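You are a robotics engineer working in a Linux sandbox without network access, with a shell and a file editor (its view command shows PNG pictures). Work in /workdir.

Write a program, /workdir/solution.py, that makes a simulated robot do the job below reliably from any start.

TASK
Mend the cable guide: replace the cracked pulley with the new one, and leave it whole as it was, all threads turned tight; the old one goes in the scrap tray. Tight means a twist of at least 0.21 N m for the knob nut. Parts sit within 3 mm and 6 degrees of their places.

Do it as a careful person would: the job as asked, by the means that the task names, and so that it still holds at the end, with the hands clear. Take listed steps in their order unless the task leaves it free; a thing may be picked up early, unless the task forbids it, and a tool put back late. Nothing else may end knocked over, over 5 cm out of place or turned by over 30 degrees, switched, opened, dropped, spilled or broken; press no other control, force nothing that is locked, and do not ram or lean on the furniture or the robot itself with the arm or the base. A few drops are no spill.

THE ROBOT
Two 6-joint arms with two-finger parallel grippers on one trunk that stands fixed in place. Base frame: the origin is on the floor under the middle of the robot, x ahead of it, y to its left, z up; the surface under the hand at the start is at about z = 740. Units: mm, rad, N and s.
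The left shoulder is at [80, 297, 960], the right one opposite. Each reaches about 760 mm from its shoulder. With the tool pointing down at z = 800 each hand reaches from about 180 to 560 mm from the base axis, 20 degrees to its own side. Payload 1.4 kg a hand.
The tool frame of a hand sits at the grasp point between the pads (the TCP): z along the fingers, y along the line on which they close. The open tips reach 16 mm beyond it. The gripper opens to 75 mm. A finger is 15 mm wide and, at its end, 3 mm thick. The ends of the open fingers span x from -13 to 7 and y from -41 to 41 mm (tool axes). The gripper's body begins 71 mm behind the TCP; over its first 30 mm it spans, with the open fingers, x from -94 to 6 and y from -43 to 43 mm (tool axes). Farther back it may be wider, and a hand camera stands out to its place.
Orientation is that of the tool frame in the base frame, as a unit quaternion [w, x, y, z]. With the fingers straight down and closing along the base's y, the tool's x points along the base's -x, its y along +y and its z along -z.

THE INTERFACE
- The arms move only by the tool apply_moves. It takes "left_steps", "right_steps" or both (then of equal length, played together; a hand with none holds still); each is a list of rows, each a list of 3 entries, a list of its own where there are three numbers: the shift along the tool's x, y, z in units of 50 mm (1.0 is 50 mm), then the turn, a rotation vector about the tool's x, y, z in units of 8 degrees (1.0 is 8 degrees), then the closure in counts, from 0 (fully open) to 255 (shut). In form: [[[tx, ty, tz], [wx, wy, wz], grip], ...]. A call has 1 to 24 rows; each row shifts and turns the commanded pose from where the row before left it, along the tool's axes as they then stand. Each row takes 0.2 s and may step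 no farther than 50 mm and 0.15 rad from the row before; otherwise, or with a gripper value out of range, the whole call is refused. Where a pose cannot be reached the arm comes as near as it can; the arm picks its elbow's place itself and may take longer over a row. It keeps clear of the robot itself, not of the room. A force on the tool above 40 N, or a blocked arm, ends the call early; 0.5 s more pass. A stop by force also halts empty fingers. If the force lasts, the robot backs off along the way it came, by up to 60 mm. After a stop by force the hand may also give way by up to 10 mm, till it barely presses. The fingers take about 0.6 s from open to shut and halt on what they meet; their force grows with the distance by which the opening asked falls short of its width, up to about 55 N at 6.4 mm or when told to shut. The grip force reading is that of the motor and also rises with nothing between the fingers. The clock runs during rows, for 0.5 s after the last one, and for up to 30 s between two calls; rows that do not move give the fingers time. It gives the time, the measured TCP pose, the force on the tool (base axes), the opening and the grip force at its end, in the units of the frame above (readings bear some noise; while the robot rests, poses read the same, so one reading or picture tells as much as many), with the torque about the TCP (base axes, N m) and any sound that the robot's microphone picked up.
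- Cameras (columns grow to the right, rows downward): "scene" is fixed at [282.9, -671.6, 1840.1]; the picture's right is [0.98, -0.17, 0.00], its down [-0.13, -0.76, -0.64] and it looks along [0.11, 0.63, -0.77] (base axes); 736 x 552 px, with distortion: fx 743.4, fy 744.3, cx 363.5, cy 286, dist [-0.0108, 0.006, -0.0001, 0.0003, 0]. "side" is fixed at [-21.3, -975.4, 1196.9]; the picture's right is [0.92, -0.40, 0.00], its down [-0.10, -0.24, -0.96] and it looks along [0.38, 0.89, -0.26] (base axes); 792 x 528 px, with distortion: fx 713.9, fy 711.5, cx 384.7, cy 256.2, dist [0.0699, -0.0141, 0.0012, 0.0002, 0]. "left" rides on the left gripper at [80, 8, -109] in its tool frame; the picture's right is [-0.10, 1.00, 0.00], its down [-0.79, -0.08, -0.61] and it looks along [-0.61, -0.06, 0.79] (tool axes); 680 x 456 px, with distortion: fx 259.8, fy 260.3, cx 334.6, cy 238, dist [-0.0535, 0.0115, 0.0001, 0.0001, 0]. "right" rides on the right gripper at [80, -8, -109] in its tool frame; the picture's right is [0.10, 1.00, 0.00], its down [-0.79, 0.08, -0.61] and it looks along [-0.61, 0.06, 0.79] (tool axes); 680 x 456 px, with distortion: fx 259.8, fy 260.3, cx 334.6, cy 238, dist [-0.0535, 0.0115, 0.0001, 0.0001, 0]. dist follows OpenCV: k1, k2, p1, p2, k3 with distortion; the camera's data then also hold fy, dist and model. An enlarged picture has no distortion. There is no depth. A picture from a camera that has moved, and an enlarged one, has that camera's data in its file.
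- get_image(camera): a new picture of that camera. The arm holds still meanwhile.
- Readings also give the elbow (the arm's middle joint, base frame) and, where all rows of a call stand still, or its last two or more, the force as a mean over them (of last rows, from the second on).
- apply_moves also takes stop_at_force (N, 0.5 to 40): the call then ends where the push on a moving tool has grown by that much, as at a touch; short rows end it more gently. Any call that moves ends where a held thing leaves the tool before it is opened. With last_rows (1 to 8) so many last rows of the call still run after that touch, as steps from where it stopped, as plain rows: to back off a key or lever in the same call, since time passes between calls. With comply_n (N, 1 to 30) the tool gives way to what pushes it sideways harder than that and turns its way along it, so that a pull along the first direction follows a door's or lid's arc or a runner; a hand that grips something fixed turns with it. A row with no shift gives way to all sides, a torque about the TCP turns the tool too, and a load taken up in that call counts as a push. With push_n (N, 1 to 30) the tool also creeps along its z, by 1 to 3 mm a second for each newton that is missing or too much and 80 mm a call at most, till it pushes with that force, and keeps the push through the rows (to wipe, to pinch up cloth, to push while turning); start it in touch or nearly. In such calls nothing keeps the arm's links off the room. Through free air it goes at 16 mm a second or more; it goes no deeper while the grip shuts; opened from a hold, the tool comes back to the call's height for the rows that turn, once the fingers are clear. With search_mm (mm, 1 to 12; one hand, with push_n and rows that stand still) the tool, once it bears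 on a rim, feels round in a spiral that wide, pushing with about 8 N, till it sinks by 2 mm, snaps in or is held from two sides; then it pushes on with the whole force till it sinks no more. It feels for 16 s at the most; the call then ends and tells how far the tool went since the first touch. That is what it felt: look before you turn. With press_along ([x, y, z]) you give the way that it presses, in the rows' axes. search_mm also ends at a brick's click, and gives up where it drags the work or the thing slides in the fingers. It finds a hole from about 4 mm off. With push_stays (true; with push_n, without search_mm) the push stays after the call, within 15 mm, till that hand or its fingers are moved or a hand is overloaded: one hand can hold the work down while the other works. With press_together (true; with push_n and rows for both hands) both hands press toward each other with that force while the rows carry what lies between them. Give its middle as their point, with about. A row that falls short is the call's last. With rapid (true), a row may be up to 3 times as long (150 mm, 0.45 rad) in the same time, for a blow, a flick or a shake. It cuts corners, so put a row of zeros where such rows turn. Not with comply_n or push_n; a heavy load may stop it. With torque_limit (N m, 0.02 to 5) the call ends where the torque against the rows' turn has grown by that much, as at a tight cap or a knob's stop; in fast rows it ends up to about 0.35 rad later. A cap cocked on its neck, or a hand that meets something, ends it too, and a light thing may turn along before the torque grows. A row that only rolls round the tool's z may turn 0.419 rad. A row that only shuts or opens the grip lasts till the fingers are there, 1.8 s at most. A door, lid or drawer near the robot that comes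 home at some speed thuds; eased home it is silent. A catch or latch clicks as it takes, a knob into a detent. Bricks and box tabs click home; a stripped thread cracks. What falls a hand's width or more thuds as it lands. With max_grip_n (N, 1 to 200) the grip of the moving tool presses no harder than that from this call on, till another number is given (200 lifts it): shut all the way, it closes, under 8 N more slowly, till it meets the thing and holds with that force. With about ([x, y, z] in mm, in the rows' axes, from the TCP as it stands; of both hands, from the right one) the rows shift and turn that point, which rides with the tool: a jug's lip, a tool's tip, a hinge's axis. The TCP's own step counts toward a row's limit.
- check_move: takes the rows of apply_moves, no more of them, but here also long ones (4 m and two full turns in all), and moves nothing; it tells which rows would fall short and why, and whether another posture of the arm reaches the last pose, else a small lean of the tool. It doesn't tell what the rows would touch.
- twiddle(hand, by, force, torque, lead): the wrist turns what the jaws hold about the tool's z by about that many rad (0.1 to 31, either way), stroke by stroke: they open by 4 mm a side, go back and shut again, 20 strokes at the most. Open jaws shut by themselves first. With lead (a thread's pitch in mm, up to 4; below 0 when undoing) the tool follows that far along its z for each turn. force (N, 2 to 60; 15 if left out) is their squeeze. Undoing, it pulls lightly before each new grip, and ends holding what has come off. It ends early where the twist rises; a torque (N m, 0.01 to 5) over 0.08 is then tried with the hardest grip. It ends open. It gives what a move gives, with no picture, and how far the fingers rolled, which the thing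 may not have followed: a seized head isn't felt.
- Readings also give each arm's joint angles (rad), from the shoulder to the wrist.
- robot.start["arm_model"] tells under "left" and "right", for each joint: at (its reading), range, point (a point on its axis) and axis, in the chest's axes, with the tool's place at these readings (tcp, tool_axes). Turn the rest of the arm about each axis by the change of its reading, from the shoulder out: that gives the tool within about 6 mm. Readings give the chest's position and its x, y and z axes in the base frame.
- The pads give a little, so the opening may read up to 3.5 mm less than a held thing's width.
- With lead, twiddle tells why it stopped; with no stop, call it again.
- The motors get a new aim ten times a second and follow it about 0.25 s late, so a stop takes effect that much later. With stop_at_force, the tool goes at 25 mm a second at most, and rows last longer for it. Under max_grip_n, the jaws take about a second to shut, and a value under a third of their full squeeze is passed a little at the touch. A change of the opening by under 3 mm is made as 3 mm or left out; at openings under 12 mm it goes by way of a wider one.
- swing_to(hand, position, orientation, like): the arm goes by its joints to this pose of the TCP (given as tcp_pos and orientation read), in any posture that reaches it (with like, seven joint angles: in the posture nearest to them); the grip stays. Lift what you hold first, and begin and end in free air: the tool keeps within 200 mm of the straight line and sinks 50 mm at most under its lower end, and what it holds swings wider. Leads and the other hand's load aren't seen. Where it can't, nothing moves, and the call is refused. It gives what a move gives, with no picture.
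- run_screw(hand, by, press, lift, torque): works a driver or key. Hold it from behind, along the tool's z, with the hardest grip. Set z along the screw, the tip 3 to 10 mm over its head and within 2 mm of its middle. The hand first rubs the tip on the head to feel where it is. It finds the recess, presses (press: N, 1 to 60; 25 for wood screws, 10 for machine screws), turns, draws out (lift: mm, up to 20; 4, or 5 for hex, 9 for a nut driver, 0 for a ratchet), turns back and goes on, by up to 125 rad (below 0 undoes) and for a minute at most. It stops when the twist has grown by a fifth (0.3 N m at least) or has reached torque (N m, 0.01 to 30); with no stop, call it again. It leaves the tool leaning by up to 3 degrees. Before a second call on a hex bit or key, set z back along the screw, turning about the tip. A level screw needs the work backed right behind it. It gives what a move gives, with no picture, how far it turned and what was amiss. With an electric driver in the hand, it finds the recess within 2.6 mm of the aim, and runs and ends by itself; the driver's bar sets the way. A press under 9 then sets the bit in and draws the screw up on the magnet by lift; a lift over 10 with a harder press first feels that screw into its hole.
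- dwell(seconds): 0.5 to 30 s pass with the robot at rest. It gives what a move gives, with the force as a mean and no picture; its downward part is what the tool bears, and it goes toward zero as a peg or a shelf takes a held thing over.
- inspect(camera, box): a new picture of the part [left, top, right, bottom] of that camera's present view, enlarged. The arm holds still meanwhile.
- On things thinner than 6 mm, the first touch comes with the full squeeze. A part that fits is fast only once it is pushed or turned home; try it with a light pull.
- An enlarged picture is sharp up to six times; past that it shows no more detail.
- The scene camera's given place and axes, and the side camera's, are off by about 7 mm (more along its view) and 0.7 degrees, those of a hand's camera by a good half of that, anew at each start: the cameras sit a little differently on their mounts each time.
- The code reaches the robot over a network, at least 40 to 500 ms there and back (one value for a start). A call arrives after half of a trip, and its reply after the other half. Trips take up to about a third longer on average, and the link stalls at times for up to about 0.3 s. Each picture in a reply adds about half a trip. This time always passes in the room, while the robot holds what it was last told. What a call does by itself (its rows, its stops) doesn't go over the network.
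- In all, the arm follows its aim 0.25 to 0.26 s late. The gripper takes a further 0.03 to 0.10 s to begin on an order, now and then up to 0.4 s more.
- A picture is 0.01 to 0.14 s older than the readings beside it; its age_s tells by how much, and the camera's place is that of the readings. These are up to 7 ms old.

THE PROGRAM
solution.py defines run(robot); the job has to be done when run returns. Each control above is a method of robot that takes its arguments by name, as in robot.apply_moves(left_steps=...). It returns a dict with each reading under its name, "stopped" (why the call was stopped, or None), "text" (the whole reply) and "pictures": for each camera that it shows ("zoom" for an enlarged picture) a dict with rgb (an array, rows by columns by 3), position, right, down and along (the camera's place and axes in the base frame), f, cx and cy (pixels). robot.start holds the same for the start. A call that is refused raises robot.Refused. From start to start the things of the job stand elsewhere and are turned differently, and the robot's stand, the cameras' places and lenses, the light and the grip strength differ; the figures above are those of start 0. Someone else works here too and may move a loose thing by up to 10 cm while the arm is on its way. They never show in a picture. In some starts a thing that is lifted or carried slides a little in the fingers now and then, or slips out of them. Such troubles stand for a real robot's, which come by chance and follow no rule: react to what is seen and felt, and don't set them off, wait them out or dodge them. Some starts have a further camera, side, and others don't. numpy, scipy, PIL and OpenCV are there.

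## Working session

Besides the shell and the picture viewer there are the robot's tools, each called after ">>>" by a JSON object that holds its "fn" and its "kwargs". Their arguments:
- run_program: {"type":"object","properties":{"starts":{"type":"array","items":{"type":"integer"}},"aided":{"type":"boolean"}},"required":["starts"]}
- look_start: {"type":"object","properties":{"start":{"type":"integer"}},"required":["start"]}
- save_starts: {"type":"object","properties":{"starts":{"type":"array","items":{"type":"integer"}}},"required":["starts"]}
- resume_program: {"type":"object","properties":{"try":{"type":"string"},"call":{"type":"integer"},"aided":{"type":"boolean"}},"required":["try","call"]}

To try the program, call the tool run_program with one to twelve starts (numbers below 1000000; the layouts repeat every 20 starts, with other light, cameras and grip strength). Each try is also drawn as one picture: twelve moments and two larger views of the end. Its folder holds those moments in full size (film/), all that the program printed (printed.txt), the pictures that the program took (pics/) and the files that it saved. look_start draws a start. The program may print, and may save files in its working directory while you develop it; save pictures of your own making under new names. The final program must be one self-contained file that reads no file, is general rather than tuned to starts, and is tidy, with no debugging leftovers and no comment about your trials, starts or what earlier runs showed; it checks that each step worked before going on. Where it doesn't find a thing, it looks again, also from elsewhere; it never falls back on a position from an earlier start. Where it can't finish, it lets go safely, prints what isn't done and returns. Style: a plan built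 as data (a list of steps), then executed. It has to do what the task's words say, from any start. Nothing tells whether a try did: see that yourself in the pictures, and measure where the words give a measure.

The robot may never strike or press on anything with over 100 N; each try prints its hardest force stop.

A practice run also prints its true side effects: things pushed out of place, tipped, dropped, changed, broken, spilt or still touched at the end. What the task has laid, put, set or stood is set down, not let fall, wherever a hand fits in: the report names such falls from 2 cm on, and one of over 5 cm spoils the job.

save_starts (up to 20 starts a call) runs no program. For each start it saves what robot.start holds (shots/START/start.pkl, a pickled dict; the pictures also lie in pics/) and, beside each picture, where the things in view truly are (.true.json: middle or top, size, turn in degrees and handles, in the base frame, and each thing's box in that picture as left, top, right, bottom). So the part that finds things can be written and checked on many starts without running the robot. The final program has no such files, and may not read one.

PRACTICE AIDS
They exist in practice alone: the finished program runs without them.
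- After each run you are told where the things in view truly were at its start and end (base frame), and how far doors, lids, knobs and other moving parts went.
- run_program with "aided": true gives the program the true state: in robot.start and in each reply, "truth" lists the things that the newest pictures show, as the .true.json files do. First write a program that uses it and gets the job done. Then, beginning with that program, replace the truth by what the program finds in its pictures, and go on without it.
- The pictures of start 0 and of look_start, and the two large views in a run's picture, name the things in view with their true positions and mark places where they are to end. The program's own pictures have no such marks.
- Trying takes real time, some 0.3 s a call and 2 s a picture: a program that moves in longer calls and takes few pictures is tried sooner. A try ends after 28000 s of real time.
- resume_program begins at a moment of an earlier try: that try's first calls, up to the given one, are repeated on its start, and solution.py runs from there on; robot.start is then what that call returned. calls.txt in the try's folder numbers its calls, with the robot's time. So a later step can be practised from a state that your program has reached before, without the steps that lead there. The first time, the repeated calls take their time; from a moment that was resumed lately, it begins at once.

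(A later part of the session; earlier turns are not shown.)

>>> {"fn": "run_program", "kwargs": {"starts": [41,42,43,44,46,47,48,49,50,51,52,53], "aided": true}}

```text
start 41: the program ran to its end; ended at 1349 s after 462 calls; force stops 0; side effects: none; picture: runs/030_start41/film.png
truly, at the start (base frame, mm): new pulley middle [294.0, 207.0, 762.0], turned -54.0 degrees; cover bar middle [332.0, -85.0, 795.0], turned -90.0 degrees; knob nut middle [332.0, -29.0, 807.0], turned -90.0 degrees; knob nut middle [332.0, -141.0, 807.0], turned -90.0 degrees; cracked pulley middle [332.0, -85.0, 772.0], turned -90.0 degrees; guide scrap top [372.0, -365.0, 757.0], turned -90.0 degrees; guide frame middle [332.0, -85.0, 785.0], turned -90.0 degrees; guide parts board middle [302.0, -85.0, 751.0], turned -90.0 degrees; scrap tray middle [372.0, -365.0, 768.0], turned -90.0 degrees; guide leaflet middle [541.0, -85.0, 873.0], turned -90.0 degrees
truly, at the end (base frame, mm): new pulley middle [294.0, 207.0, 762.0], turned -54.0 degrees; cover bar middle [332.0, -85.0, 795.0], turned -90.0 degrees; knob nut middle [344.0, 173.0, 768.0], turned -82.0 degrees; knob nut middle [332.0, -141.0, 807.0], turned -90.0 degrees; cracked pulley middle [332.0, -85.0, 772.0], turned -90.0 degrees; guide scrap top [372.0, -365.0, 757.0], turned -90.0 degrees; scrap tray middle [372.0, -365.0, 768.0], turned -90.0 degrees; guide frame middle [332.0, -85.0, 785.0], turned -90.0 degrees; guide parts board middle [302.0, -85.0, 751.0], turned -90.0 degrees; guide leaflet middle [541.0, -85.0, 873.0], turned -90.0 degrees
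set_aside left nut: chaos
mount left nut: chaos
mount left nut: the right arm cannot look at [ 128. -418.]
mount left nut: the left nut cannot be found
mount left nut: the right arm cannot look at [143. -93.]
mount left nut: the right arm cannot look at [144. -61.]
mount left nut: the right arm cannot look at [ 129. -418.]
FAILED ('mount', 'left nut')
wall 2980

start 42: the program ran to its end; ended at 1067 s after 497 calls; force stops 0; side effects: none; picture: runs/030_start42/film.png
truly, at the start (base frame, mm): new pulley middle [403.0, 382.0, 762.0], turned -56.0 degrees; cover bar middle [382.0, 115.0, 795.0], turned -90.0 degrees; knob nut middle [382.0, 171.0, 807.0], turned -90.0 degrees; knob nut middle [382.0, 59.0, 807.0], turned -90.0 degrees; cracked pulley middle [382.0, 115.0, 772.0], turned -90.0 degrees; guide scrap top [422.0, -165.0, 757.0], turned -90.0 degrees; guide frame middle [382.0, 115.0, 785.0], turned -90.0 degrees; guide parts board middle [352.0, 115.0, 751.0], turned -90.0 degrees; scrap tray middle [422.0, -165.0, 768.0], turned -90.0 degrees; guide leaflet middle [591.0, 115.0, 873.0], turned -90.0 degrees
truly, at the end (base frame, mm): new pulley middle [381.0, 115.0, 772.0], turned -136.0 degrees; cover bar middle [382.0, 115.0, 795.0], turned -90.0 degrees; knob nut middle [393.0, 248.0, 761.0], turned 77.0 degrees; knob nut middle [389.0, -19.0, 761.0], turned 55.0 degrees; cracked pulley middle [418.0, -165.0, 766.0], turned -73.0 degrees; guide scrap top [422.0, -165.0, 757.0], turned -90.0 degrees; guide frame middle [381.0, 115.0, 785.0], turned -90.0 degrees; guide parts board middle [352.0, 115.0, 751.0], turned -90.0 degrees; guide leaflet middle [591.0, 115.0, 873.0], turned -90.0 degrees; scrap tray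 middle [422.0, -165.0, 768.0], turned -90.0 degrees
set_aside cover bar: chaos
set_aside cover bar: the hand has no room round the cover bar
set_aside cover bar: the hand has no room round the cover bar
set_aside collar: chaos
scrap cracked pulley: chaos
wall 2814

start 43: the program ran to its end; ended at 1050 s after 542 calls; force stops 0; side effects: none; picture: runs/030_start43/film.png
truly, at the start (base frame, mm): new pulley middle [387.0, 324.0, 762.0], turned -89.0 degrees; cover bar middle [432.0, 15.0, 795.0], turned -90.0 degrees; knob nut middle [432.0, 71.0, 807.0], turned -90.0 degrees; knob nut middle [432.0, -41.0, 807.0], turned -90.0 degrees; cracked pulley middle [432.0, 15.0, 772.0], turned -90.0 degrees; guide scrap top [472.0, -265.0, 757.0], turned -90.0 degrees; guide parts board middle [402.0, 15.0, 751.0], turned -90.0 degrees; guide frame middle [432.0, 15.0, 785.0], turned -90.0 degrees; scrap tray middle [472.0, -265.0, 768.0], turned -90.0 degrees; guide leaflet middle [647.0, 29.0, 873.0], turned -89.0 degrees
truly, at the end (base frame, mm): new pulley middle [433.0, 14.0, 772.0], turned -160.0 degrees; bronze collar middle [433.0, 14.0, 786.0], turned -145.0 degrees; cover bar middle [433.0, 14.0, 795.0], turned -90.0 degrees; knob nut middle [443.0, 148.0, 761.0], turned -78.0 degrees; knob nut middle [445.0, -121.0, 761.0], turned 59.0 degrees; cracked pulley middle [469.0, -265.0, 766.0], turned -140.0 degrees; guide scrap top [472.0, -265.0, 757.0], turned -90.0 degrees; guide frame middle [433.0, 14.0, 785.0], turned -90.0 degrees; guide parts board middle [402.0, 15.0, 751.0], turned -90.0 degrees; guide leaflet middle [647.0, 29.0, 873.0], turned -89.0 degrees; scrap tray middle [472.0, -265.0, 768.0], turned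 -90.0 degrees
set_aside cover bar: chaos
set_aside cover bar: the hand has no room round the cover bar
mount collar: chaos
mount cover bar: chaos
mount cover bar: the hand has no room round the cover bar
mount cover bar: the hand has no room round the cover bar
wall 2738

start 44: the program ran to its end; ended at 566 s after 305 calls; force stops 0; side effects: none; picture: runs/030_start44/film.png
truly, at the start (base frame, mm): new pulley middle [461.0, 334.0, 762.0], turned 151.0 degrees; cover bar middle [382.0, 65.0, 795.0], turned -90.0 degrees; knob nut middle [382.0, 121.0, 807.0], turned -90.0 degrees; knob nut middle [382.0, 9.0, 807.0], turned -90.0 degrees; cracked pulley middle [382.0, 65.0, 772.0], turned -90.0 degrees; guide scrap top [422.0, -215.0, 757.0], turned -90.0 degrees; guide frame middle [382.0, 65.0, 785.0], turned -90.0 degrees; guide parts board middle [352.0, 65.0, 751.0], turned -90.0 degrees; scrap tray middle [422.0, -215.0, 768.0], turned -90.0 degrees; guide leaflet middle [595.0, 49.0, 873.0], turned -91.0 degrees
truly, at the end (base frame, mm): new pulley middle [461.0, 334.0, 762.0], turned 151.0 degrees; cover bar middle [383.0, 65.0, 795.0], turned -90.0 degrees; knob nut middle [383.0, 121.0, 815.0], turned -3.0 degrees; knob nut middle [382.0, 9.0, 807.0], turned -90.0 degrees; cracked pulley middle [382.0, 65.0, 772.0], turned -90.0 degrees; guide scrap top [422.0, -215.0, 757.0], turned -90.0 degrees; guide frame middle [382.0, 65.0, 785.0], turned -90.0 degrees; guide parts board middle [352.0, 65.0, 751.0], turned -90.0 degrees; guide leaflet middle [595.0, 49.0, 873.0], turned -91.0 degrees; scrap tray middle [422.0, -215.0, 768.0], turned -90.0 degrees
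set_aside left nut: chaos
mount left nut: chaos
wall 1570

start 46: the program ran to its end; ended at 595 s after 308 calls; force stops 0; side effects: none; picture: runs/030_start46/film.png
truly, at the start (base frame, mm): new pulley middle [494.0, 302.0, 762.0], turned -81.0 degrees; bronze collar middle [432.0, -35.0, 786.0], turned -90.0 degrees; cover bar middle [432.0, -35.0, 795.0], turned -90.0 degrees; knob nut middle [432.0, 21.0, 807.0], turned -90.0 degrees; knob nut middle [432.0, -91.0, 807.0], turned -90.0 degrees; cracked pulley middle [432.0, -35.0, 772.0], turned -90.0 degrees; guide scrap top [472.0, -315.0, 757.0], turned -90.0 degrees; guide parts board middle [402.0, -35.0, 751.0], turned -90.0 degrees; guide frame middle [432.0, -35.0, 785.0], turned -90.0 degrees; scrap tray middle [472.0, -315.0, 768.0], turned -90.0 degrees; guide leaflet middle [641.0, -35.0, 873.0], turned -90.0 degrees
truly, at the end (base frame, mm): new pulley middle [494.0, 302.0, 762.0], turned -81.0 degrees; bronze collar middle [432.0, -35.0, 786.0], turned -90.0 degrees; cover bar middle [432.0, -35.0, 795.0], turned -90.0 degrees; knob nut middle [432.0, 21.0, 815.0], turned 18.0 degrees; knob nut middle [432.0, -91.0, 807.0], turned -90.0 degrees; cracked pulley middle [432.0, -35.0, 772.0], turned -90.0 degrees; guide scrap top [472.0, -315.0, 757.0], turned -90.0 degrees; guide frame middle [432.0, -35.0, 785.0], turned -90.0 degrees; guide parts board middle [402.0, -35.0, 751.0], turned -90.0 degrees; guide leaflet middle [641.0, -35.0, 873.0], turned -90.0 degrees; scrap tray middle [472.0, -315.0, 768.0], turned -90.0 degrees
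mount left nut: chaos
set_aside left nut: chaos
wall 1667

start 47: the program ran to its end; ended at 1458 s after 605 calls; force stops 0; side effects: none; picture: runs/030_start47/film.png
truly, at the start (base frame, mm): new pulley middle [287.0, 364.0, 762.0], turned 12.0 degrees; cover bar middle [332.0, 65.0, 795.0], turned -90.0 degrees; knob nut middle [332.0, 121.0, 807.0], turned -90.0 degrees; knob nut middle [332.0, 9.0, 807.0], turned -90.0 degrees; cracked pulley middle [332.0, 65.0, 772.0], turned -90.0 degrees; guide scrap top [372.0, -215.0, 757.0], turned -90.0 degrees; guide frame middle [332.0, 65.0, 785.0], turned -90.0 degrees; guide parts board middle [302.0, 65.0, 751.0], turned -90.0 degrees; guide leaflet middle [541.0, 65.0, 873.0], turned -90.0 degrees; scrap tray middle [372.0, -215.0, 768.0], turned -90.0 degrees
truly, at the end (base frame, mm): new pulley middle [331.0, 64.0, 772.0], turned -106.0 degrees; bronze collar middle [331.0, 64.0, 786.0], turned -85.0 degrees; cover bar middle [332.0, 65.0, 795.0], turned -90.0 degrees; knob nut middle [344.0, 198.0, 761.0], turned 87.0 degrees; knob nut middle [344.0, -77.0, 761.0], turned 66.0 degrees; cracked pulley middle [369.0, -216.0, 766.0], turned 158.0 degrees; guide scrap top [372.0, -215.0, 757.0], turned -90.0 degrees; guide frame middle [331.0, 64.0, 785.0], turned -90.0 degrees; guide parts board middle [302.0, 65.0, 751.0], turned -90.0 degrees; guide leaflet middle [541.0, 65.0, 873.0], turned -90.0 degrees; scrap tray middle [372.0, -215.0, 768.0], turned -90.0 degrees
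scrap cracked pulley: chaos
scrap cracked pulley: the left arm cannot look at [197. 269.]
mount cover bar: chaos
mount cover bar: the hand has no room round the cover bar
mount cover bar: the hand has no room round the cover bar
wall 3496

start 48: the program ran to its end; ended at 1232 s after 528 calls; force stops 0; side effects: none; picture: runs/030_start48/film.png
truly, at the start (base frame, mm): new pulley middle [469.0, 392.0, 749.0], turned -125.0 degrees; cover bar middle [432.0, 15.0, 795.0], turned -90.0 degrees; knob nut middle [432.0, 71.0, 807.0], turned -90.0 degrees; knob nut middle [432.0, -41.0, 807.0], turned -90.0 degrees; cracked pulley middle [432.0, 15.0, 772.0], turned -90.0 degrees; guide scrap top [472.0, -265.0, 757.0], turned -90.0 degrees; guide parts board middle [402.0, 15.0, 751.0], turned -90.0 degrees; guide frame middle [432.0, 15.0, 785.0], turned -90.0 degrees; scrap tray middle [472.0, -265.0, 768.0], turned -90.0 degrees; guide leaflet middle [643.0, 22.0, 873.0], turned -90.0 degrees
truly, at the end (base frame, mm): new pulley middle [432.0, 14.0, 772.0], turned -169.0 degrees; cover bar middle [433.0, 15.0, 795.0], turned -90.0 degrees; knob nut middle [444.0, 149.0, 761.0], turned 86.0 degrees; knob nut middle [456.0, -131.0, 761.0], turned 59.0 degrees; cracked pulley middle [466.0, -265.0, 766.0], turned 160.0 degrees; guide scrap top [472.0, -265.0, 757.0], turned -90.0 degrees; guide frame middle [432.0, 14.0, 785.0], turned -90.0 degrees; guide parts board middle [402.0, 15.0, 751.0], turned -90.0 degrees; guide leaflet middle [643.0, 22.0, 873.0], turned -90.0 degrees; scrap tray middle [472.0, -265.0, 768.0], turned -90.0 degrees
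set_aside cover bar: chaos
set_aside cover bar: the hand has no room round the cover bar
set_aside collar: chaos
scrap cracked pulley: chaos
mount new pulley: chaos
wall 2872

start 49: the program ran to its end; ended at 821 s after 392 calls; force stops 0; side effects: none; picture: runs/030_start49/film.png
truly, at the start (base frame, mm): new pulley middle [352.0, 393.0, 749.0], turned -33.0 degrees; cover bar middle [332.0, 15.0, 795.0], turned -90.0 degrees; knob nut middle [332.0, 71.0, 807.0], turned -90.0 degrees; knob nut middle [332.0, -41.0, 807.0], turned -90.0 degrees; cracked pulley middle [332.0, 15.0, 772.0], turned -90.0 degrees; guide scrap top [372.0, -265.0, 757.0], turned -90.0 degrees; guide frame middle [332.0, 15.0, 785.0], turned -90.0 degrees; guide parts board middle [302.0, 15.0, 751.0], turned -90.0 degrees; scrap tray middle [372.0, -265.0, 768.0], turned -90.0 degrees; guide leaflet middle [543.0, 24.0, 873.0], turned -90.0 degrees
truly, at the end (base frame, mm): new pulley middle [352.0, 393.0, 749.0], turned -33.0 degrees; cover bar middle [332.0, 15.0, 795.0], turned -90.0 degrees; knob nut middle [332.0, 71.0, 815.0], turned 129.0 degrees; knob nut middle [332.0, -41.0, 807.0], turned -90.0 degrees; cracked pulley middle [332.0, 15.0, 772.0], turned -90.0 degrees; guide scrap top [372.0, -265.0, 757.0], turned -90.0 degrees; guide frame middle [332.0, 15.0, 785.0], turned -90.0 degrees; guide parts board middle [302.0, 15.0, 751.0], turned -90.0 degrees; guide leaflet middle [543.0, 24.0, 873.0], turned -90.0 degrees; scrap tray middle [372.0, -265.0, 768.0], turned -90.0 degrees
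set_aside left nut: chaos
mount left nut: chaos
set_aside left nut: chaos
wall 2065

start 50: the program ran to its end; ended at 688 s after 335 calls; force stops 0; side effects: none; picture: runs/030_start50/film.png
truly, at the start (base frame, mm): new pulley middle [422.0, 315.0, 762.0], turned 99.0 degrees; cover bar middle [382.0, 65.0, 795.0], turned -90.0 degrees; knob nut middle [382.0, 121.0, 807.0], turned -90.0 degrees; knob nut middle [382.0, 9.0, 807.0], turned -90.0 degrees; cracked pulley middle [382.0, 65.0, 772.0], turned -90.0 degrees; guide scrap top [422.0, -215.0, 757.0], turned -90.0 degrees; guide frame middle [382.0, 65.0, 785.0], turned -90.0 degrees; guide parts board middle [352.0, 65.0, 751.0], turned -90.0 degrees; guide leaflet middle [591.0, 65.0, 873.0], turned -90.0 degrees; scrap tray middle [422.0, -215.0, 768.0], turned -90.0 degrees
truly, at the end (base frame, mm): new pulley middle [422.0, 315.0, 762.0], turned 99.0 degrees; cover bar middle [383.0, 65.0, 795.0], turned -90.0 degrees; knob nut middle [382.0, 122.0, 815.0], turned -133.0 degrees; knob nut middle [382.0, 10.0, 807.0], turned -90.0 degrees; cracked pulley middle [382.0, 66.0, 772.0], turned -90.0 degrees; guide scrap top [422.0, -215.0, 757.0], turned -90.0 degrees; guide frame middle [382.0, 66.0, 785.0], turned -90.0 degrees; guide parts board middle [352.0, 65.0, 751.0], turned -90.0 degrees; guide leaflet middle [591.0, 65.0, 873.0], turned -90.0 degrees; scrap tray middle [422.0, -215.0, 768.0], turned -90.0 degrees
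mount left nut: chaos
wall 1894

start 51: the program ran to its end; ended at 514 s after 253 calls; force stops 0; side effects: none; picture: runs/030_start51/film.png
truly, at the start (base frame, mm): new pulley middle [436.0, 256.0, 762.0], turned 124.0 degrees; cover bar middle [432.0, -85.0, 795.0], turned -90.0 degrees; knob nut middle [432.0, -29.0, 807.0], turned -90.0 degrees; knob nut middle [432.0, -141.0, 807.0], turned -90.0 degrees; cracked pulley middle [432.0, -85.0, 772.0], turned -90.0 degrees; guide scrap top [472.0, -365.0, 757.0], turned -90.0 degrees; guide parts board middle [402.0, -85.0, 751.0], turned -90.0 degrees; guide frame middle [432.0, -85.0, 785.0], turned -90.0 degrees; scrap tray middle [472.0, -365.0, 768.0], turned -90.0 degrees; guide leaflet middle [641.0, -85.0, 873.0], turned -90.0 degrees
truly, at the end (base frame, mm): new pulley middle [436.0, 256.0, 762.0], turned 124.0 degrees; cover bar middle [433.0, -85.0, 795.0], turned -90.0 degrees; knob nut middle [433.0, -29.0, 815.0], turned -101.0 degrees; knob nut middle [432.0, -141.0, 807.0], turned -90.0 degrees; cracked pulley middle [432.0, -85.0, 772.0], turned -90.0 degrees; guide scrap top [472.0, -365.0, 757.0], turned -90.0 degrees; guide frame middle [432.0, -85.0, 785.0], turned -90.0 degrees; guide parts board middle [402.0, -85.0, 751.0], turned -90.0 degrees; guide leaflet middle [641.0, -85.0, 873.0], turned -90.0 degrees; scrap tray middle [472.0, -365.0, 768.0], turned -90.0 degrees
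wall 1521

start 52: the program ran to its end; ended at 713 s after 347 calls; force stops 0; side effects: none; picture: runs/030_start52/film.png
truly, at the start (base frame, mm): new pulley middle [449.0, 488.0, 756.0], turned 91.0 degrees; cover bar middle [432.0, 115.0, 795.0], turned -90.0 degrees; knob nut middle [432.0, 171.0, 807.0], turned -90.0 degrees; knob nut middle [432.0, 59.0, 807.0], turned -90.0 degrees; cracked pulley middle [432.0, 115.0, 772.0], turned -90.0 degrees; guide scrap top [472.0, -165.0, 757.0], turned -90.0 degrees; guide parts board middle [402.0, 115.0, 751.0], turned -90.0 degrees; guide frame middle [432.0, 115.0, 785.0], turned -90.0 degrees; scrap tray middle [472.0, -165.0, 768.0], turned -90.0 degrees; guide leaflet middle [641.0, 115.0, 873.0], turned -90.0 degrees
truly, at the end (base frame, mm): new pulley middle [449.0, 488.0, 756.0], turned 91.0 degrees; cover bar middle [433.0, 114.0, 795.0], turned -90.0 degrees; knob nut middle [433.0, 171.0, 815.0], turned 100.0 degrees; knob nut middle [432.0, 59.0, 807.0], turned -90.0 degrees; cracked pulley middle [432.0, 115.0, 772.0], turned -90.0 degrees; guide scrap top [472.0, -165.0, 757.0], turned -90.0 degrees; guide frame middle [432.0, 115.0, 785.0], turned -90.0 degrees; guide parts board middle [402.0, 115.0, 751.0], turned -90.0 degrees; guide leaflet middle [641.0, 115.0, 873.0], turned -90.0 degrees; scrap tray middle [472.0, -165.0, 768.0], turned -90.0 degrees
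set_aside left nut: chaos
set_aside left nut: the left nut is not where it was
mount left nut: chaos
wall 1884

start 53: the program ran to its end; ended at 749 s after 381 calls; force stops 0; side effects: none; picture: runs/030_start53/film.png
truly, at the start (base frame, mm): new pulley middle [367.0, 281.0, 762.0], turned -97.0 degrees; cover bar middle [382.0, -35.0, 795.0], turned -90.0 degrees; knob nut middle [382.0, 21.0, 807.0], turned -90.0 degrees; knob nut middle [382.0, -91.0, 807.0], turned -90.0 degrees; cracked pulley middle [382.0, -35.0, 772.0], turned -90.0 degrees; guide scrap top [422.0, -315.0, 757.0], turned -90.0 degrees; guide frame middle [382.0, -35.0, 785.0], turned -90.0 degrees; guide parts board middle [352.0, -35.0, 751.0], turned -90.0 degrees; scrap tray middle [422.0, -315.0, 768.0], turned -90.0 degrees; guide leaflet middle [598.0, -41.0, 873.0], turned -89.0 degrees
truly, at the end (base frame, mm): new pulley middle [367.0, 281.0, 762.0], turned -97.0 degrees; cover bar middle [383.0, -35.0, 795.0], turned -90.0 degrees; knob nut middle [383.0, 21.0, 815.0], turned -52.0 degrees; knob nut middle [382.0, -91.0, 807.0], turned -90.0 degrees; cracked pulley middle [382.0, -35.0, 772.0], turned -90.0 degrees; guide scrap top [422.0, -315.0, 757.0], turned -90.0 degrees; guide frame middle [382.0, -35.0, 785.0], turned -90.0 degrees; guide parts board middle [352.0, -35.0, 751.0], turned -90.0 degrees; guide leaflet middle [598.0, -41.0, 873.0], turned -89.0 degrees; scrap tray middle [422.0, -315.0, 768.0], turned -90.0 degrees
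set_aside left nut: chaos
set_aside left nut: chaos
mount left nut: chaos
wall 2042
```

```bash
cd /workdir/runs; grep -hE "DROP|site|tipped|drag|pressed" 030_*/log.txt | sed -E 's/\[[-0-9]+\.0, -56\.0, 54\.0\] tilt 0//; s/\[[-0-9]+\.0, -5[5-7]\.0, 54\.0\] tilt 0//' | cut -c1-120; grep -n "DROP" 030_start41/log.txt | cut -c1-30
```

```text
 114    0 DROP left nut from [  9. 110.  25.] ->  [9.0, 111.0, 8.0] tilt 0
 165    0 DROP left nut from [ 3. 69. 78.] ->  [12.0, 258.0, 15.0] tilt 90
 212    0 DROP cover bar from [-73.  -1.  43.] -> [-73.0, 0.0, 4.0] tilt 0
 226  542   drag [-20.   0.   0.] left -120 169
 231  556   pressed [-1.   0.4 -1.4] [1.7 0.1 9.3]
 233  562   dragged [-3.1  2.1 -1.4] [ 5.6 -1.8 -0.8]
 242  583   drag [-20.   0.   0.] left -75 169
 247  595   pressed [-1.2  1.1 -0.1] [-1.   0.5  9.6]
 249  602   dragged [ 1.4 -0.3 -0.5] [ 6.9 -3.2 -0.7]
 294    0 DROP collar from [-25.  69.  75.] -> [-25.0, 69.0, 13.0] tilt 0
 342    0 DROP cracked pulley from [-54. -70.  71.] -> [-72.0, -76.0, 14.0] tilt 11
 229    0 DROP cover bar from [-20.   4.  70.] -> [-45.0, 7.0, 12.0] tilt 4
 243  527   drag [-43.  12.   0.] left -45 169
 248  538   pressed [-0.2 -0.9 -1.1] [ 3.1 -1.3  7.1]
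 250  544   dragged [-1.4 -1.4  6.8] [-5.6  3.6 -1.4]
 369    0 DROP collar from [-18.  57.  79.] -> [-63.0, 51.0, 5.0] tilt 0
 434    0 DROP cover bar from [-15.   1.  74.] -> [-48.0, 10.0, 12.0] tilt 176
 448  871   drag [-45.   0.   0.] left -45 169
 453  884   pressed [ 1.6 -1.2 -0.3] [-1.1  0.7  6.4]
 455  889   dragged [-0.4 -0.7  4.9] [ 7.2 -7.1 -1.6]
 468  920   drag [-30.   0.   0.] left -45 169
 473  932   pressed [-1.6  0.9  1.7] [ 3.9 -2.3  6.6]
 475  937   dragged [ 1.5 -0.6  4.9] [-5.1  6.5  1.3]
 106    0 DROP left nut from [  8. 110.  34.] ->  [7.0, 110.0, 8.0] tilt 0
 255    0 DROP left nut from [ 10. 135.  26.] ->  [8.0, 137.0, 8.0] tilt 0
 186    0 DROP left nut from [  7. 107.  54.] ->  [7.0, 109.0, 8.0] tilt 0
 243    0 DROP left nut from [  8. 110.  31.] ->  [6.0, 109.0, 8.0] tilt 0
 240    0 DROP cracked pulley from [  12. -121.   52.] -> [9.0, -115.0, 20.0] tilt 25
 530    0 DROP cover bar from [-67.   3.  42.] -> [-71.0, 3.0, 4.0] tilt 0
 544 1335   drag [-20.   0.   0.] left -90 169
 549 1348   pressed [ 1.1 -1.  -1. ] [-3.3  2.  10. ]
 551 1353   dragged [ 1.8  4.3 -1.3] [ 6.7 -4.2  0.3]
 560 1372   drag [-20.   0.   0.] left -90 169
 565 1385   pressed [-1.3  1.  -1.2] [ 0.8 -0.4  9.4]
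 567 1391   dragged [ 0.7  2.8 -0.4] [ 5.2 -5.4 -0.1]
 215    0 DROP cover bar from [-2. -3. 76.] -> [-79.0, 5.0, 4.0] tilt 180
 234  607   drag [-20.   0.   0.] left -45 169
 240  624   pressed [-0.4  1.1 -0. ] [-1.3  1.9  7.6]
 242  630   dragged [-0.6  1.7 -0.8] [ 6.9 -4.9 -1.3]
 287    0 DROP collar from [ -45. -123.   27.] -> [-45.0, -122.0, 5.0] tilt 0
 338    0 DROP cracked pulley from [  14. -121.   49.] -> [9.0, -115.0, 18.0] tilt 21
 414    0 DROP new pulley from [-49.  47.  54.] -> [-58.0, 45.0, 15.0] tilt 13
 112    0 DROP left nut from [ 7. 96. 58.] -> [8.0, 139.0, 8.0] tilt 180 
 122    0   site left [ 10. 135.] 61 [ 44. -42.]
 152  351   tipped [-1.5  0.6 -1.2] 27.5 [-7.8 -1.5  3.7]
 167  384   tipped [-1.5  0.9 -1.8] 27.7 [ 0.6 -0.6  1.2]
 208    0 DROP left nut from [  8. 133.  16.] ->  [7.0, 134.0, 8.0] tilt 0
 274    0 DROP left nut from [  5. 102.  51.] ->  [1.0, 103.0, 9.0] tilt 3
 187    0 DROP left nut from [ 5. 94. 69.] ->  [20.0, 152.0, 8.0] tilt 180
 203    0   site left [-50. 120.] 65 [ 44. -42.]
 234  500   tipped [-1.  -1.3 -0.3] 28.0 [-1.4 -0.8 -0.2]
 248  531   tipped [-1.9  0.6 -2.1] 27.5 [-2.9 -1.4  3.3]
 109    0 DROP left nut from [ 7. 77. 75.] ->  [67.0, 192.0, 8.0] tilt 180
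 119    0   site left [ 70. 165.] -95 [ 44. -42.]
 152  346   tipped [-1.   3.3 -5.3] 28.3 [ 4.3 -5.7  5.4]
 203    0 DROP left nut from [  6. 107.  57.] -> [5.0, 108.0, 9.0] tilt 3 
 159    0 DROP left nut from [ 5. 93. 60.] -> [5.0, 100.0, 12.0] tilt 36 
 235    0 DROP left nut from [ 0. 57. 76.] ->  [1.0, 56.0, 62.0] tilt 0
 281    0 DROP left nut from [ 3. 81. 77.] -> [27.0, 239.0, 8.0] tilt 180 
 300    0   site left [ 20. 135.] 56 [ 44. -42.]
 334  660   tipped [-1.9  0.4 -2.9] 27.4 [-1.   1.3  2. ]
 347  688   tipped [-1.7  1.1 -1.1] 27.8 [-1.1  0.8  2.1]
51: 114    0 DROP left nut fro
77: 165    0 DROP left nut fro
```

```bash
cd /workdir/runs; n=$(grep DROP 030_start41/log.txt | tail -1 | awk '{print $1}'); awk -v n=$n '$1>=n' 030_start41/log.txt | grep -v " look" | cut -c1-150 | head -34; echo; n=$(grep "DROP cracked" 030_start47/log.txt | tail -1 | awk '{print $1}'); awk -v n=$n '$1>=n' 030_start47/log.txt | grep -v " look" | cut -c1-150 | head -40
```

```text
 165    0 DROP left nut from [ 3. 69. 78.] -> [0.0, -56.0, 54.0] tilt 0 [12.0, 258.0, 15.0] tilt 90
 165    0   TROUBLE chaos
 172    0   gauge left nut 0.10 112 [0.2 0.  0. ] tilt 1.3 yaw 10
 175    0   sight left nut [(0.3, array([299., -13.])), (0.3, array([302.,  -9.])), (0.06, array([418.,  66.])), (0.06, array([411.,  67.]))]
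 178    0   locate left nut 0.25 43 [298.5 -26.8 744.1] tilt 66.1 like 0.09 (-0.46, -0.07) 
 178    0   locate left nut 0.18 160 [276.2 -26.6 754.9] tilt 13.4 like 0.20 (-0.62, 0.01) OVER
 181    0   locate left nut 0.25 53 [297.7 -28.  749.7] tilt 54.3 like 0.06 (-0.4, -0.12) 
 181    0   locate left nut 0.45 15 [321.3   4.4 752.7] tilt 5.4 like 0.40 (0.24, 0.43) OVER
 184    0   sight left nut [(0.13, array([ 299., -111.])), (0.11, array([ 299., -115.])), (0.1, array([ 300., -119.])), (0.1, array([ 177., -132.]))]
 188    0   sight left nut [(0.38, array([331., -15.])), (0.34, array([332., -19.])), (0.34, array([328., -17.])), (0.15, array([420.,  80.]))]
 192    0   locate left nut 0.14 100 [301.7 -23.  771.8] tilt 15.1 like 0.94 (-0.46, 0.4) 
 192    0   locate left nut 0.17 126 [316.    0.  751.2] tilt 14.8 like 0.91 (-0.42, 0.37) OVER
 195    0   locate left nut 0.19 63 [354.8 -25.  774.1] tilt 38.7 like 0.82 (-0.27, 0.41) 
 195    0   locate left nut 0.14 125 [357.2 -17.  760.1] tilt 12.1 like 0.85 (-0.42, 0.31) OVER
 199    0   locate left nut 0.28 107 [417.   74.3 762.5] tilt 44.1 like 0.29 (0.02, 0.14) 
 199    0   locate left nut 0.30 161 [435.5  70.2 723.9] tilt 11.8 like 0.20 (0.24, 0.14) OVER
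 202    0   locate left nut 0.32 115 [402.1  59.1 776.7] tilt 42.2 like 0.59 (-0.5, 0.18) 
 202    0   locate left nut 0.28 163 [421.9  68.6 742.2] tilt 18.2 like 0.17 (0.36, 0.15) OVER
 205    0   sight left nut [(0.57, array([346., 180.])), (0.47, array([328., -13.])), (0.36, array([329., -17.])), (0.33, array([342., 183.]))]
 208    0   locate left nut 0.28 103 [350.3 178.3 764.3] tilt 44.0 like 0.83 (-0.95, 0.29) 
 208    0   locate left nut 0.29 165 [343.3 177.5 763. ] tilt 22.2 like 0.84 (-1.06, 0.33) OVER
 210    0   locate left nut 0.32 107 [353.3 183.9 762.8] tilt 54.5 like 0.44 (-1.01, 0.14) 
 210    0   locate left nut 0.22 164 [350.5 184.1 753.2] tilt 0.2 like 0.75 (-1.01, 0.26) OVER
 214    0   locate left nut 0.22 56 [317.6  -3.2 747.7] tilt 44.0 like 0.13 (-0.23, -0.02) 
 214    0   locate left nut 0.17 112 [320.5   3.9 752.5] tilt 33.5 like 0.13 (-0.22, -0.02) OVER
 217    0   locate left nut 0.18 71 [351.7 -15.7 753.7] tilt 13.4 like 0.84 (-0.38, 0.32) 
 217    0   locate left nut 0.17 97 [303.9 -18.6 761.5] tilt 4.9 like 0.51 (-0.46, 0.16) OVER
 221    0   sight left nut [(0.25, array([344., 184.])), (0.23, array([348., 182.])), (0.21, array([347., 190.])), (0.12, array([347., 178.]))]
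 224    0   locate left nut 0.30 112 [334.2 178.  768.5] tilt 40.1 like 0.80 (-1.12, 0.34) 
 224    0   locate left nut 0.25 161 [365.2 164.9 736.1] tilt 10.8 like 0.91 (-0.99, 0.37) OVER
 226    0   locate left nut 0.34 94 [348.7 183.2 762.1] tilt 44.1 like 0.84 (-0.89, 0.29) 
 226    0   locate left nut 0.37 158 [341.6 179.9 765.3] tilt 22.0 like 0.69 (-0.97, 0.23) OVER
 230    0   sight left nut [(0.08, array([ 442., -281.])), (0.07, array([ 444., -151.]))]
 233    0   sight left nut [(0.26, array([ 324., -137.])), (0.25, array([ 321., -140.])), (0.24, array([ 325., -141.])), (0.24, array([ 317., -137.]))

 240    0 DROP cracked pulley from [  12. -121.   52.] -> [9.0, -115.0, 20.0] tilt 25
 240    0   TROUBLE chaos
 247    0   sight cracked pulley [(0.39, array([338., -45.])), (0.38, array([405.,  47.])), (0.35, array([405.,  53.])), (0.34, array([340., -40.]))]
 250    0   locate cracked pulley 0.34 153 [338.3 -50.2 763.2] tilt 15.5 like 0.91 (-0.47, 0.04) 
 253    0   locate cracked pulley 0.30 141 [338.9 -48.1 757.4] tilt 3.1 like 0.89 (-0.52, 0.04) 
 257    0   locate cracked pulley 0.15 143 [394.2  64.9 765. ] tilt 13.3 like 0.65 (-0.85, -0.02) 
 260    0   locate cracked pulley 0.16 147 [403.6  42.4 756.4] tilt 4.8 like 0.74 (-0.74, -0.02) 
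 264    0   sight cracked pulley [(0.32, array([ 389., -180.])), (0.3, array([ 389., -186.])), (0.25, array([337., -39.])), (0.25, array([ 405., -113.
 267    0   locate cracked pulley 0.17 158 [ 415.4 -180.7  765.1] tilt 13.0 like 0.48 (-1.04, 0.01) 
 269    0   locate cracked pulley 0.12 169 [ 402.3 -166.5  756.9] tilt 11.9 like 0.02 (-1.47, -0.47) 
 272    0   locate cracked pulley 0.36 152 [338.1 -50.3 764.2] tilt 16.1 like 0.93 (-0.42, 0.05) 
 275    0   locate cracked pulley 0.32 158 [337.9 -45.4 762.3] tilt 14.5 like 0.92 (-0.48, 0.0) 
 278    0   sight cracked pulley [(0.35, array([249.,  16.])), (0.29, array([249.,  10.])), (0.26, array([340., -43.])), (0.24, array([ 233., -104.]))
 282    0   locate cracked pulley 0.17 141 [246.4  39.5 764.1] tilt 12.7 like 0.22 (-0.35, 0.38) 
 285    0   locate cracked pulley 0.23 142 [232.9  22.2 747. ] tilt 21.9 like 0.11 (0.17, 0.45) 
 289    0   locate cracked pulley 0.35 147 [338.  -50.5 762.5] tilt 14.8 like 0.87 (-0.54, 0.04) 
 292    0   locate cracked pulley 0.36 169 [340.  -50.8 765.6] tilt 20.5 like 0.97 (-0.35, 0.03) 
 296    0   sight cracked pulley [(0.34, array([253., 124.])), (0.16, array([341.,  78.])), (0.15, array([246., 117.])), (0.12, array([341.,  73.]))]
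 299    0   locate cracked pulley 0.23 154 [249.3 120.3 756.4] tilt 14.6 like 0.67 (-0.83, -0.0) 
 302    0   locate cracked pulley 0.30 106 [242.5 122.4 734.7] tilt 18.1 like 0.12 (0.05, 0.44) 
 305    0   locate cracked pulley 0.17 101 [342.1  67.6 748.9] tilt 11.8 like 0.73 (-0.73, 0.05) 
 308    0   locate cracked pulley 0.16 100 [342.4  74.5 747.6] tilt 9.1 like 0.29 (-0.54, 0.33) 
 312    0   sight cracked pulley [(0.31, array([ 437., -180.])), (0.3, array([ 453., -181.])), (0.13, array([ 340., -169.])), (0.1, array([ 331., -173
 315    0   locate cracked pulley 0.15 166 [ 463.2 -165.2  740. ] tilt 0.2 like 0.45 (-1.0, 0.12) 
 318    0   locate cracked pulley 0.15 169 [ 452.5 -154.6  761.4] tilt 5.1 like 0.20 (-0.78, 0.35) 
 321    0   locate cracked pulley 0.16 163 [ 455.6 -179.8  753.3] tilt 0.1 like 0.39 (-1.13, 0.08) 
 324    0   locate cracked pulley 0.10 163 [ 451.6 -178.6  739.8] tilt 0.1 like 0.45 (-1.02, 0.1) 
 328    0   sight cracked pulley [(0.29, array([408., 241.])), (0.25, array([411., 191.])), (0.23, array([346., 193.])), (0.09, array([459., 194.]))]
 331    0   locate cracked pulley 0.10 157 [399.  259.3 762. ] tilt 7.0 like 0.74 (-0.74, 0.01) 
 333    0   locate cracked pulley 0.11 162 [414.3 260.2 753.1] tilt 0.1 like 0.77 (-0.69, 0.04) 
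 336    0   locate cracked pulley 0.17 163 [405.4 206.2 760.2] tilt 0.1 like 0.74 (-0.75, 0.02) 
 339    0   locate cracked pulley 0.24 166 [416.2 206.8 748.1] tilt 7.4 like 0.76 (-0.72, 0.02) 
 342    0   sight cracked pulley [(0.25, array([ 449., -190.])), (0.25, array([ 334., -247.])), (0.25, array([ 335., -260.])), (0.24, array([ 388., -2
 345    0   locate cracked pulley 0.15 166 [ 455.7 -181.2  752.7] tilt 0.1 like 0.37 (-1.15, 0.08) 
 348    0   locate cracked pulley 0.12 166 [ 450.8 -180.3  740. ] tilt 0.1 like 0.40 (-1.09, 0.1) 
 351    0   locate cracked pulley 0.18 164 [ 325.5 -245.8  753.6] tilt 0.0 like 0.30 (-1.1, -0.19) 
 353    0   locate cracked pulley 0.16 166 [ 338.7 -237.1  753.5] tilt 0.3 like 0.21 (-1.09, -0.27) 
 357    0   sight cracked pulley [(0.26, array([197., 269.])), (0.26, array([250., 129.])), (0.23, array([245., 126.])), (0.19, array([287., 359.]))]
 363    0   sight cracked pulley [(0.25, array([338., 392.])), (0.25, array([361., 397.])), (0.25, array([408., 359.])), (0.24, array([356., 396.]))]
 365    0   locate cracked pulley 0.09 149 [328.  409.8 761.4] tilt 8.0 like 0.62 (-0.88, 0.02) 
```

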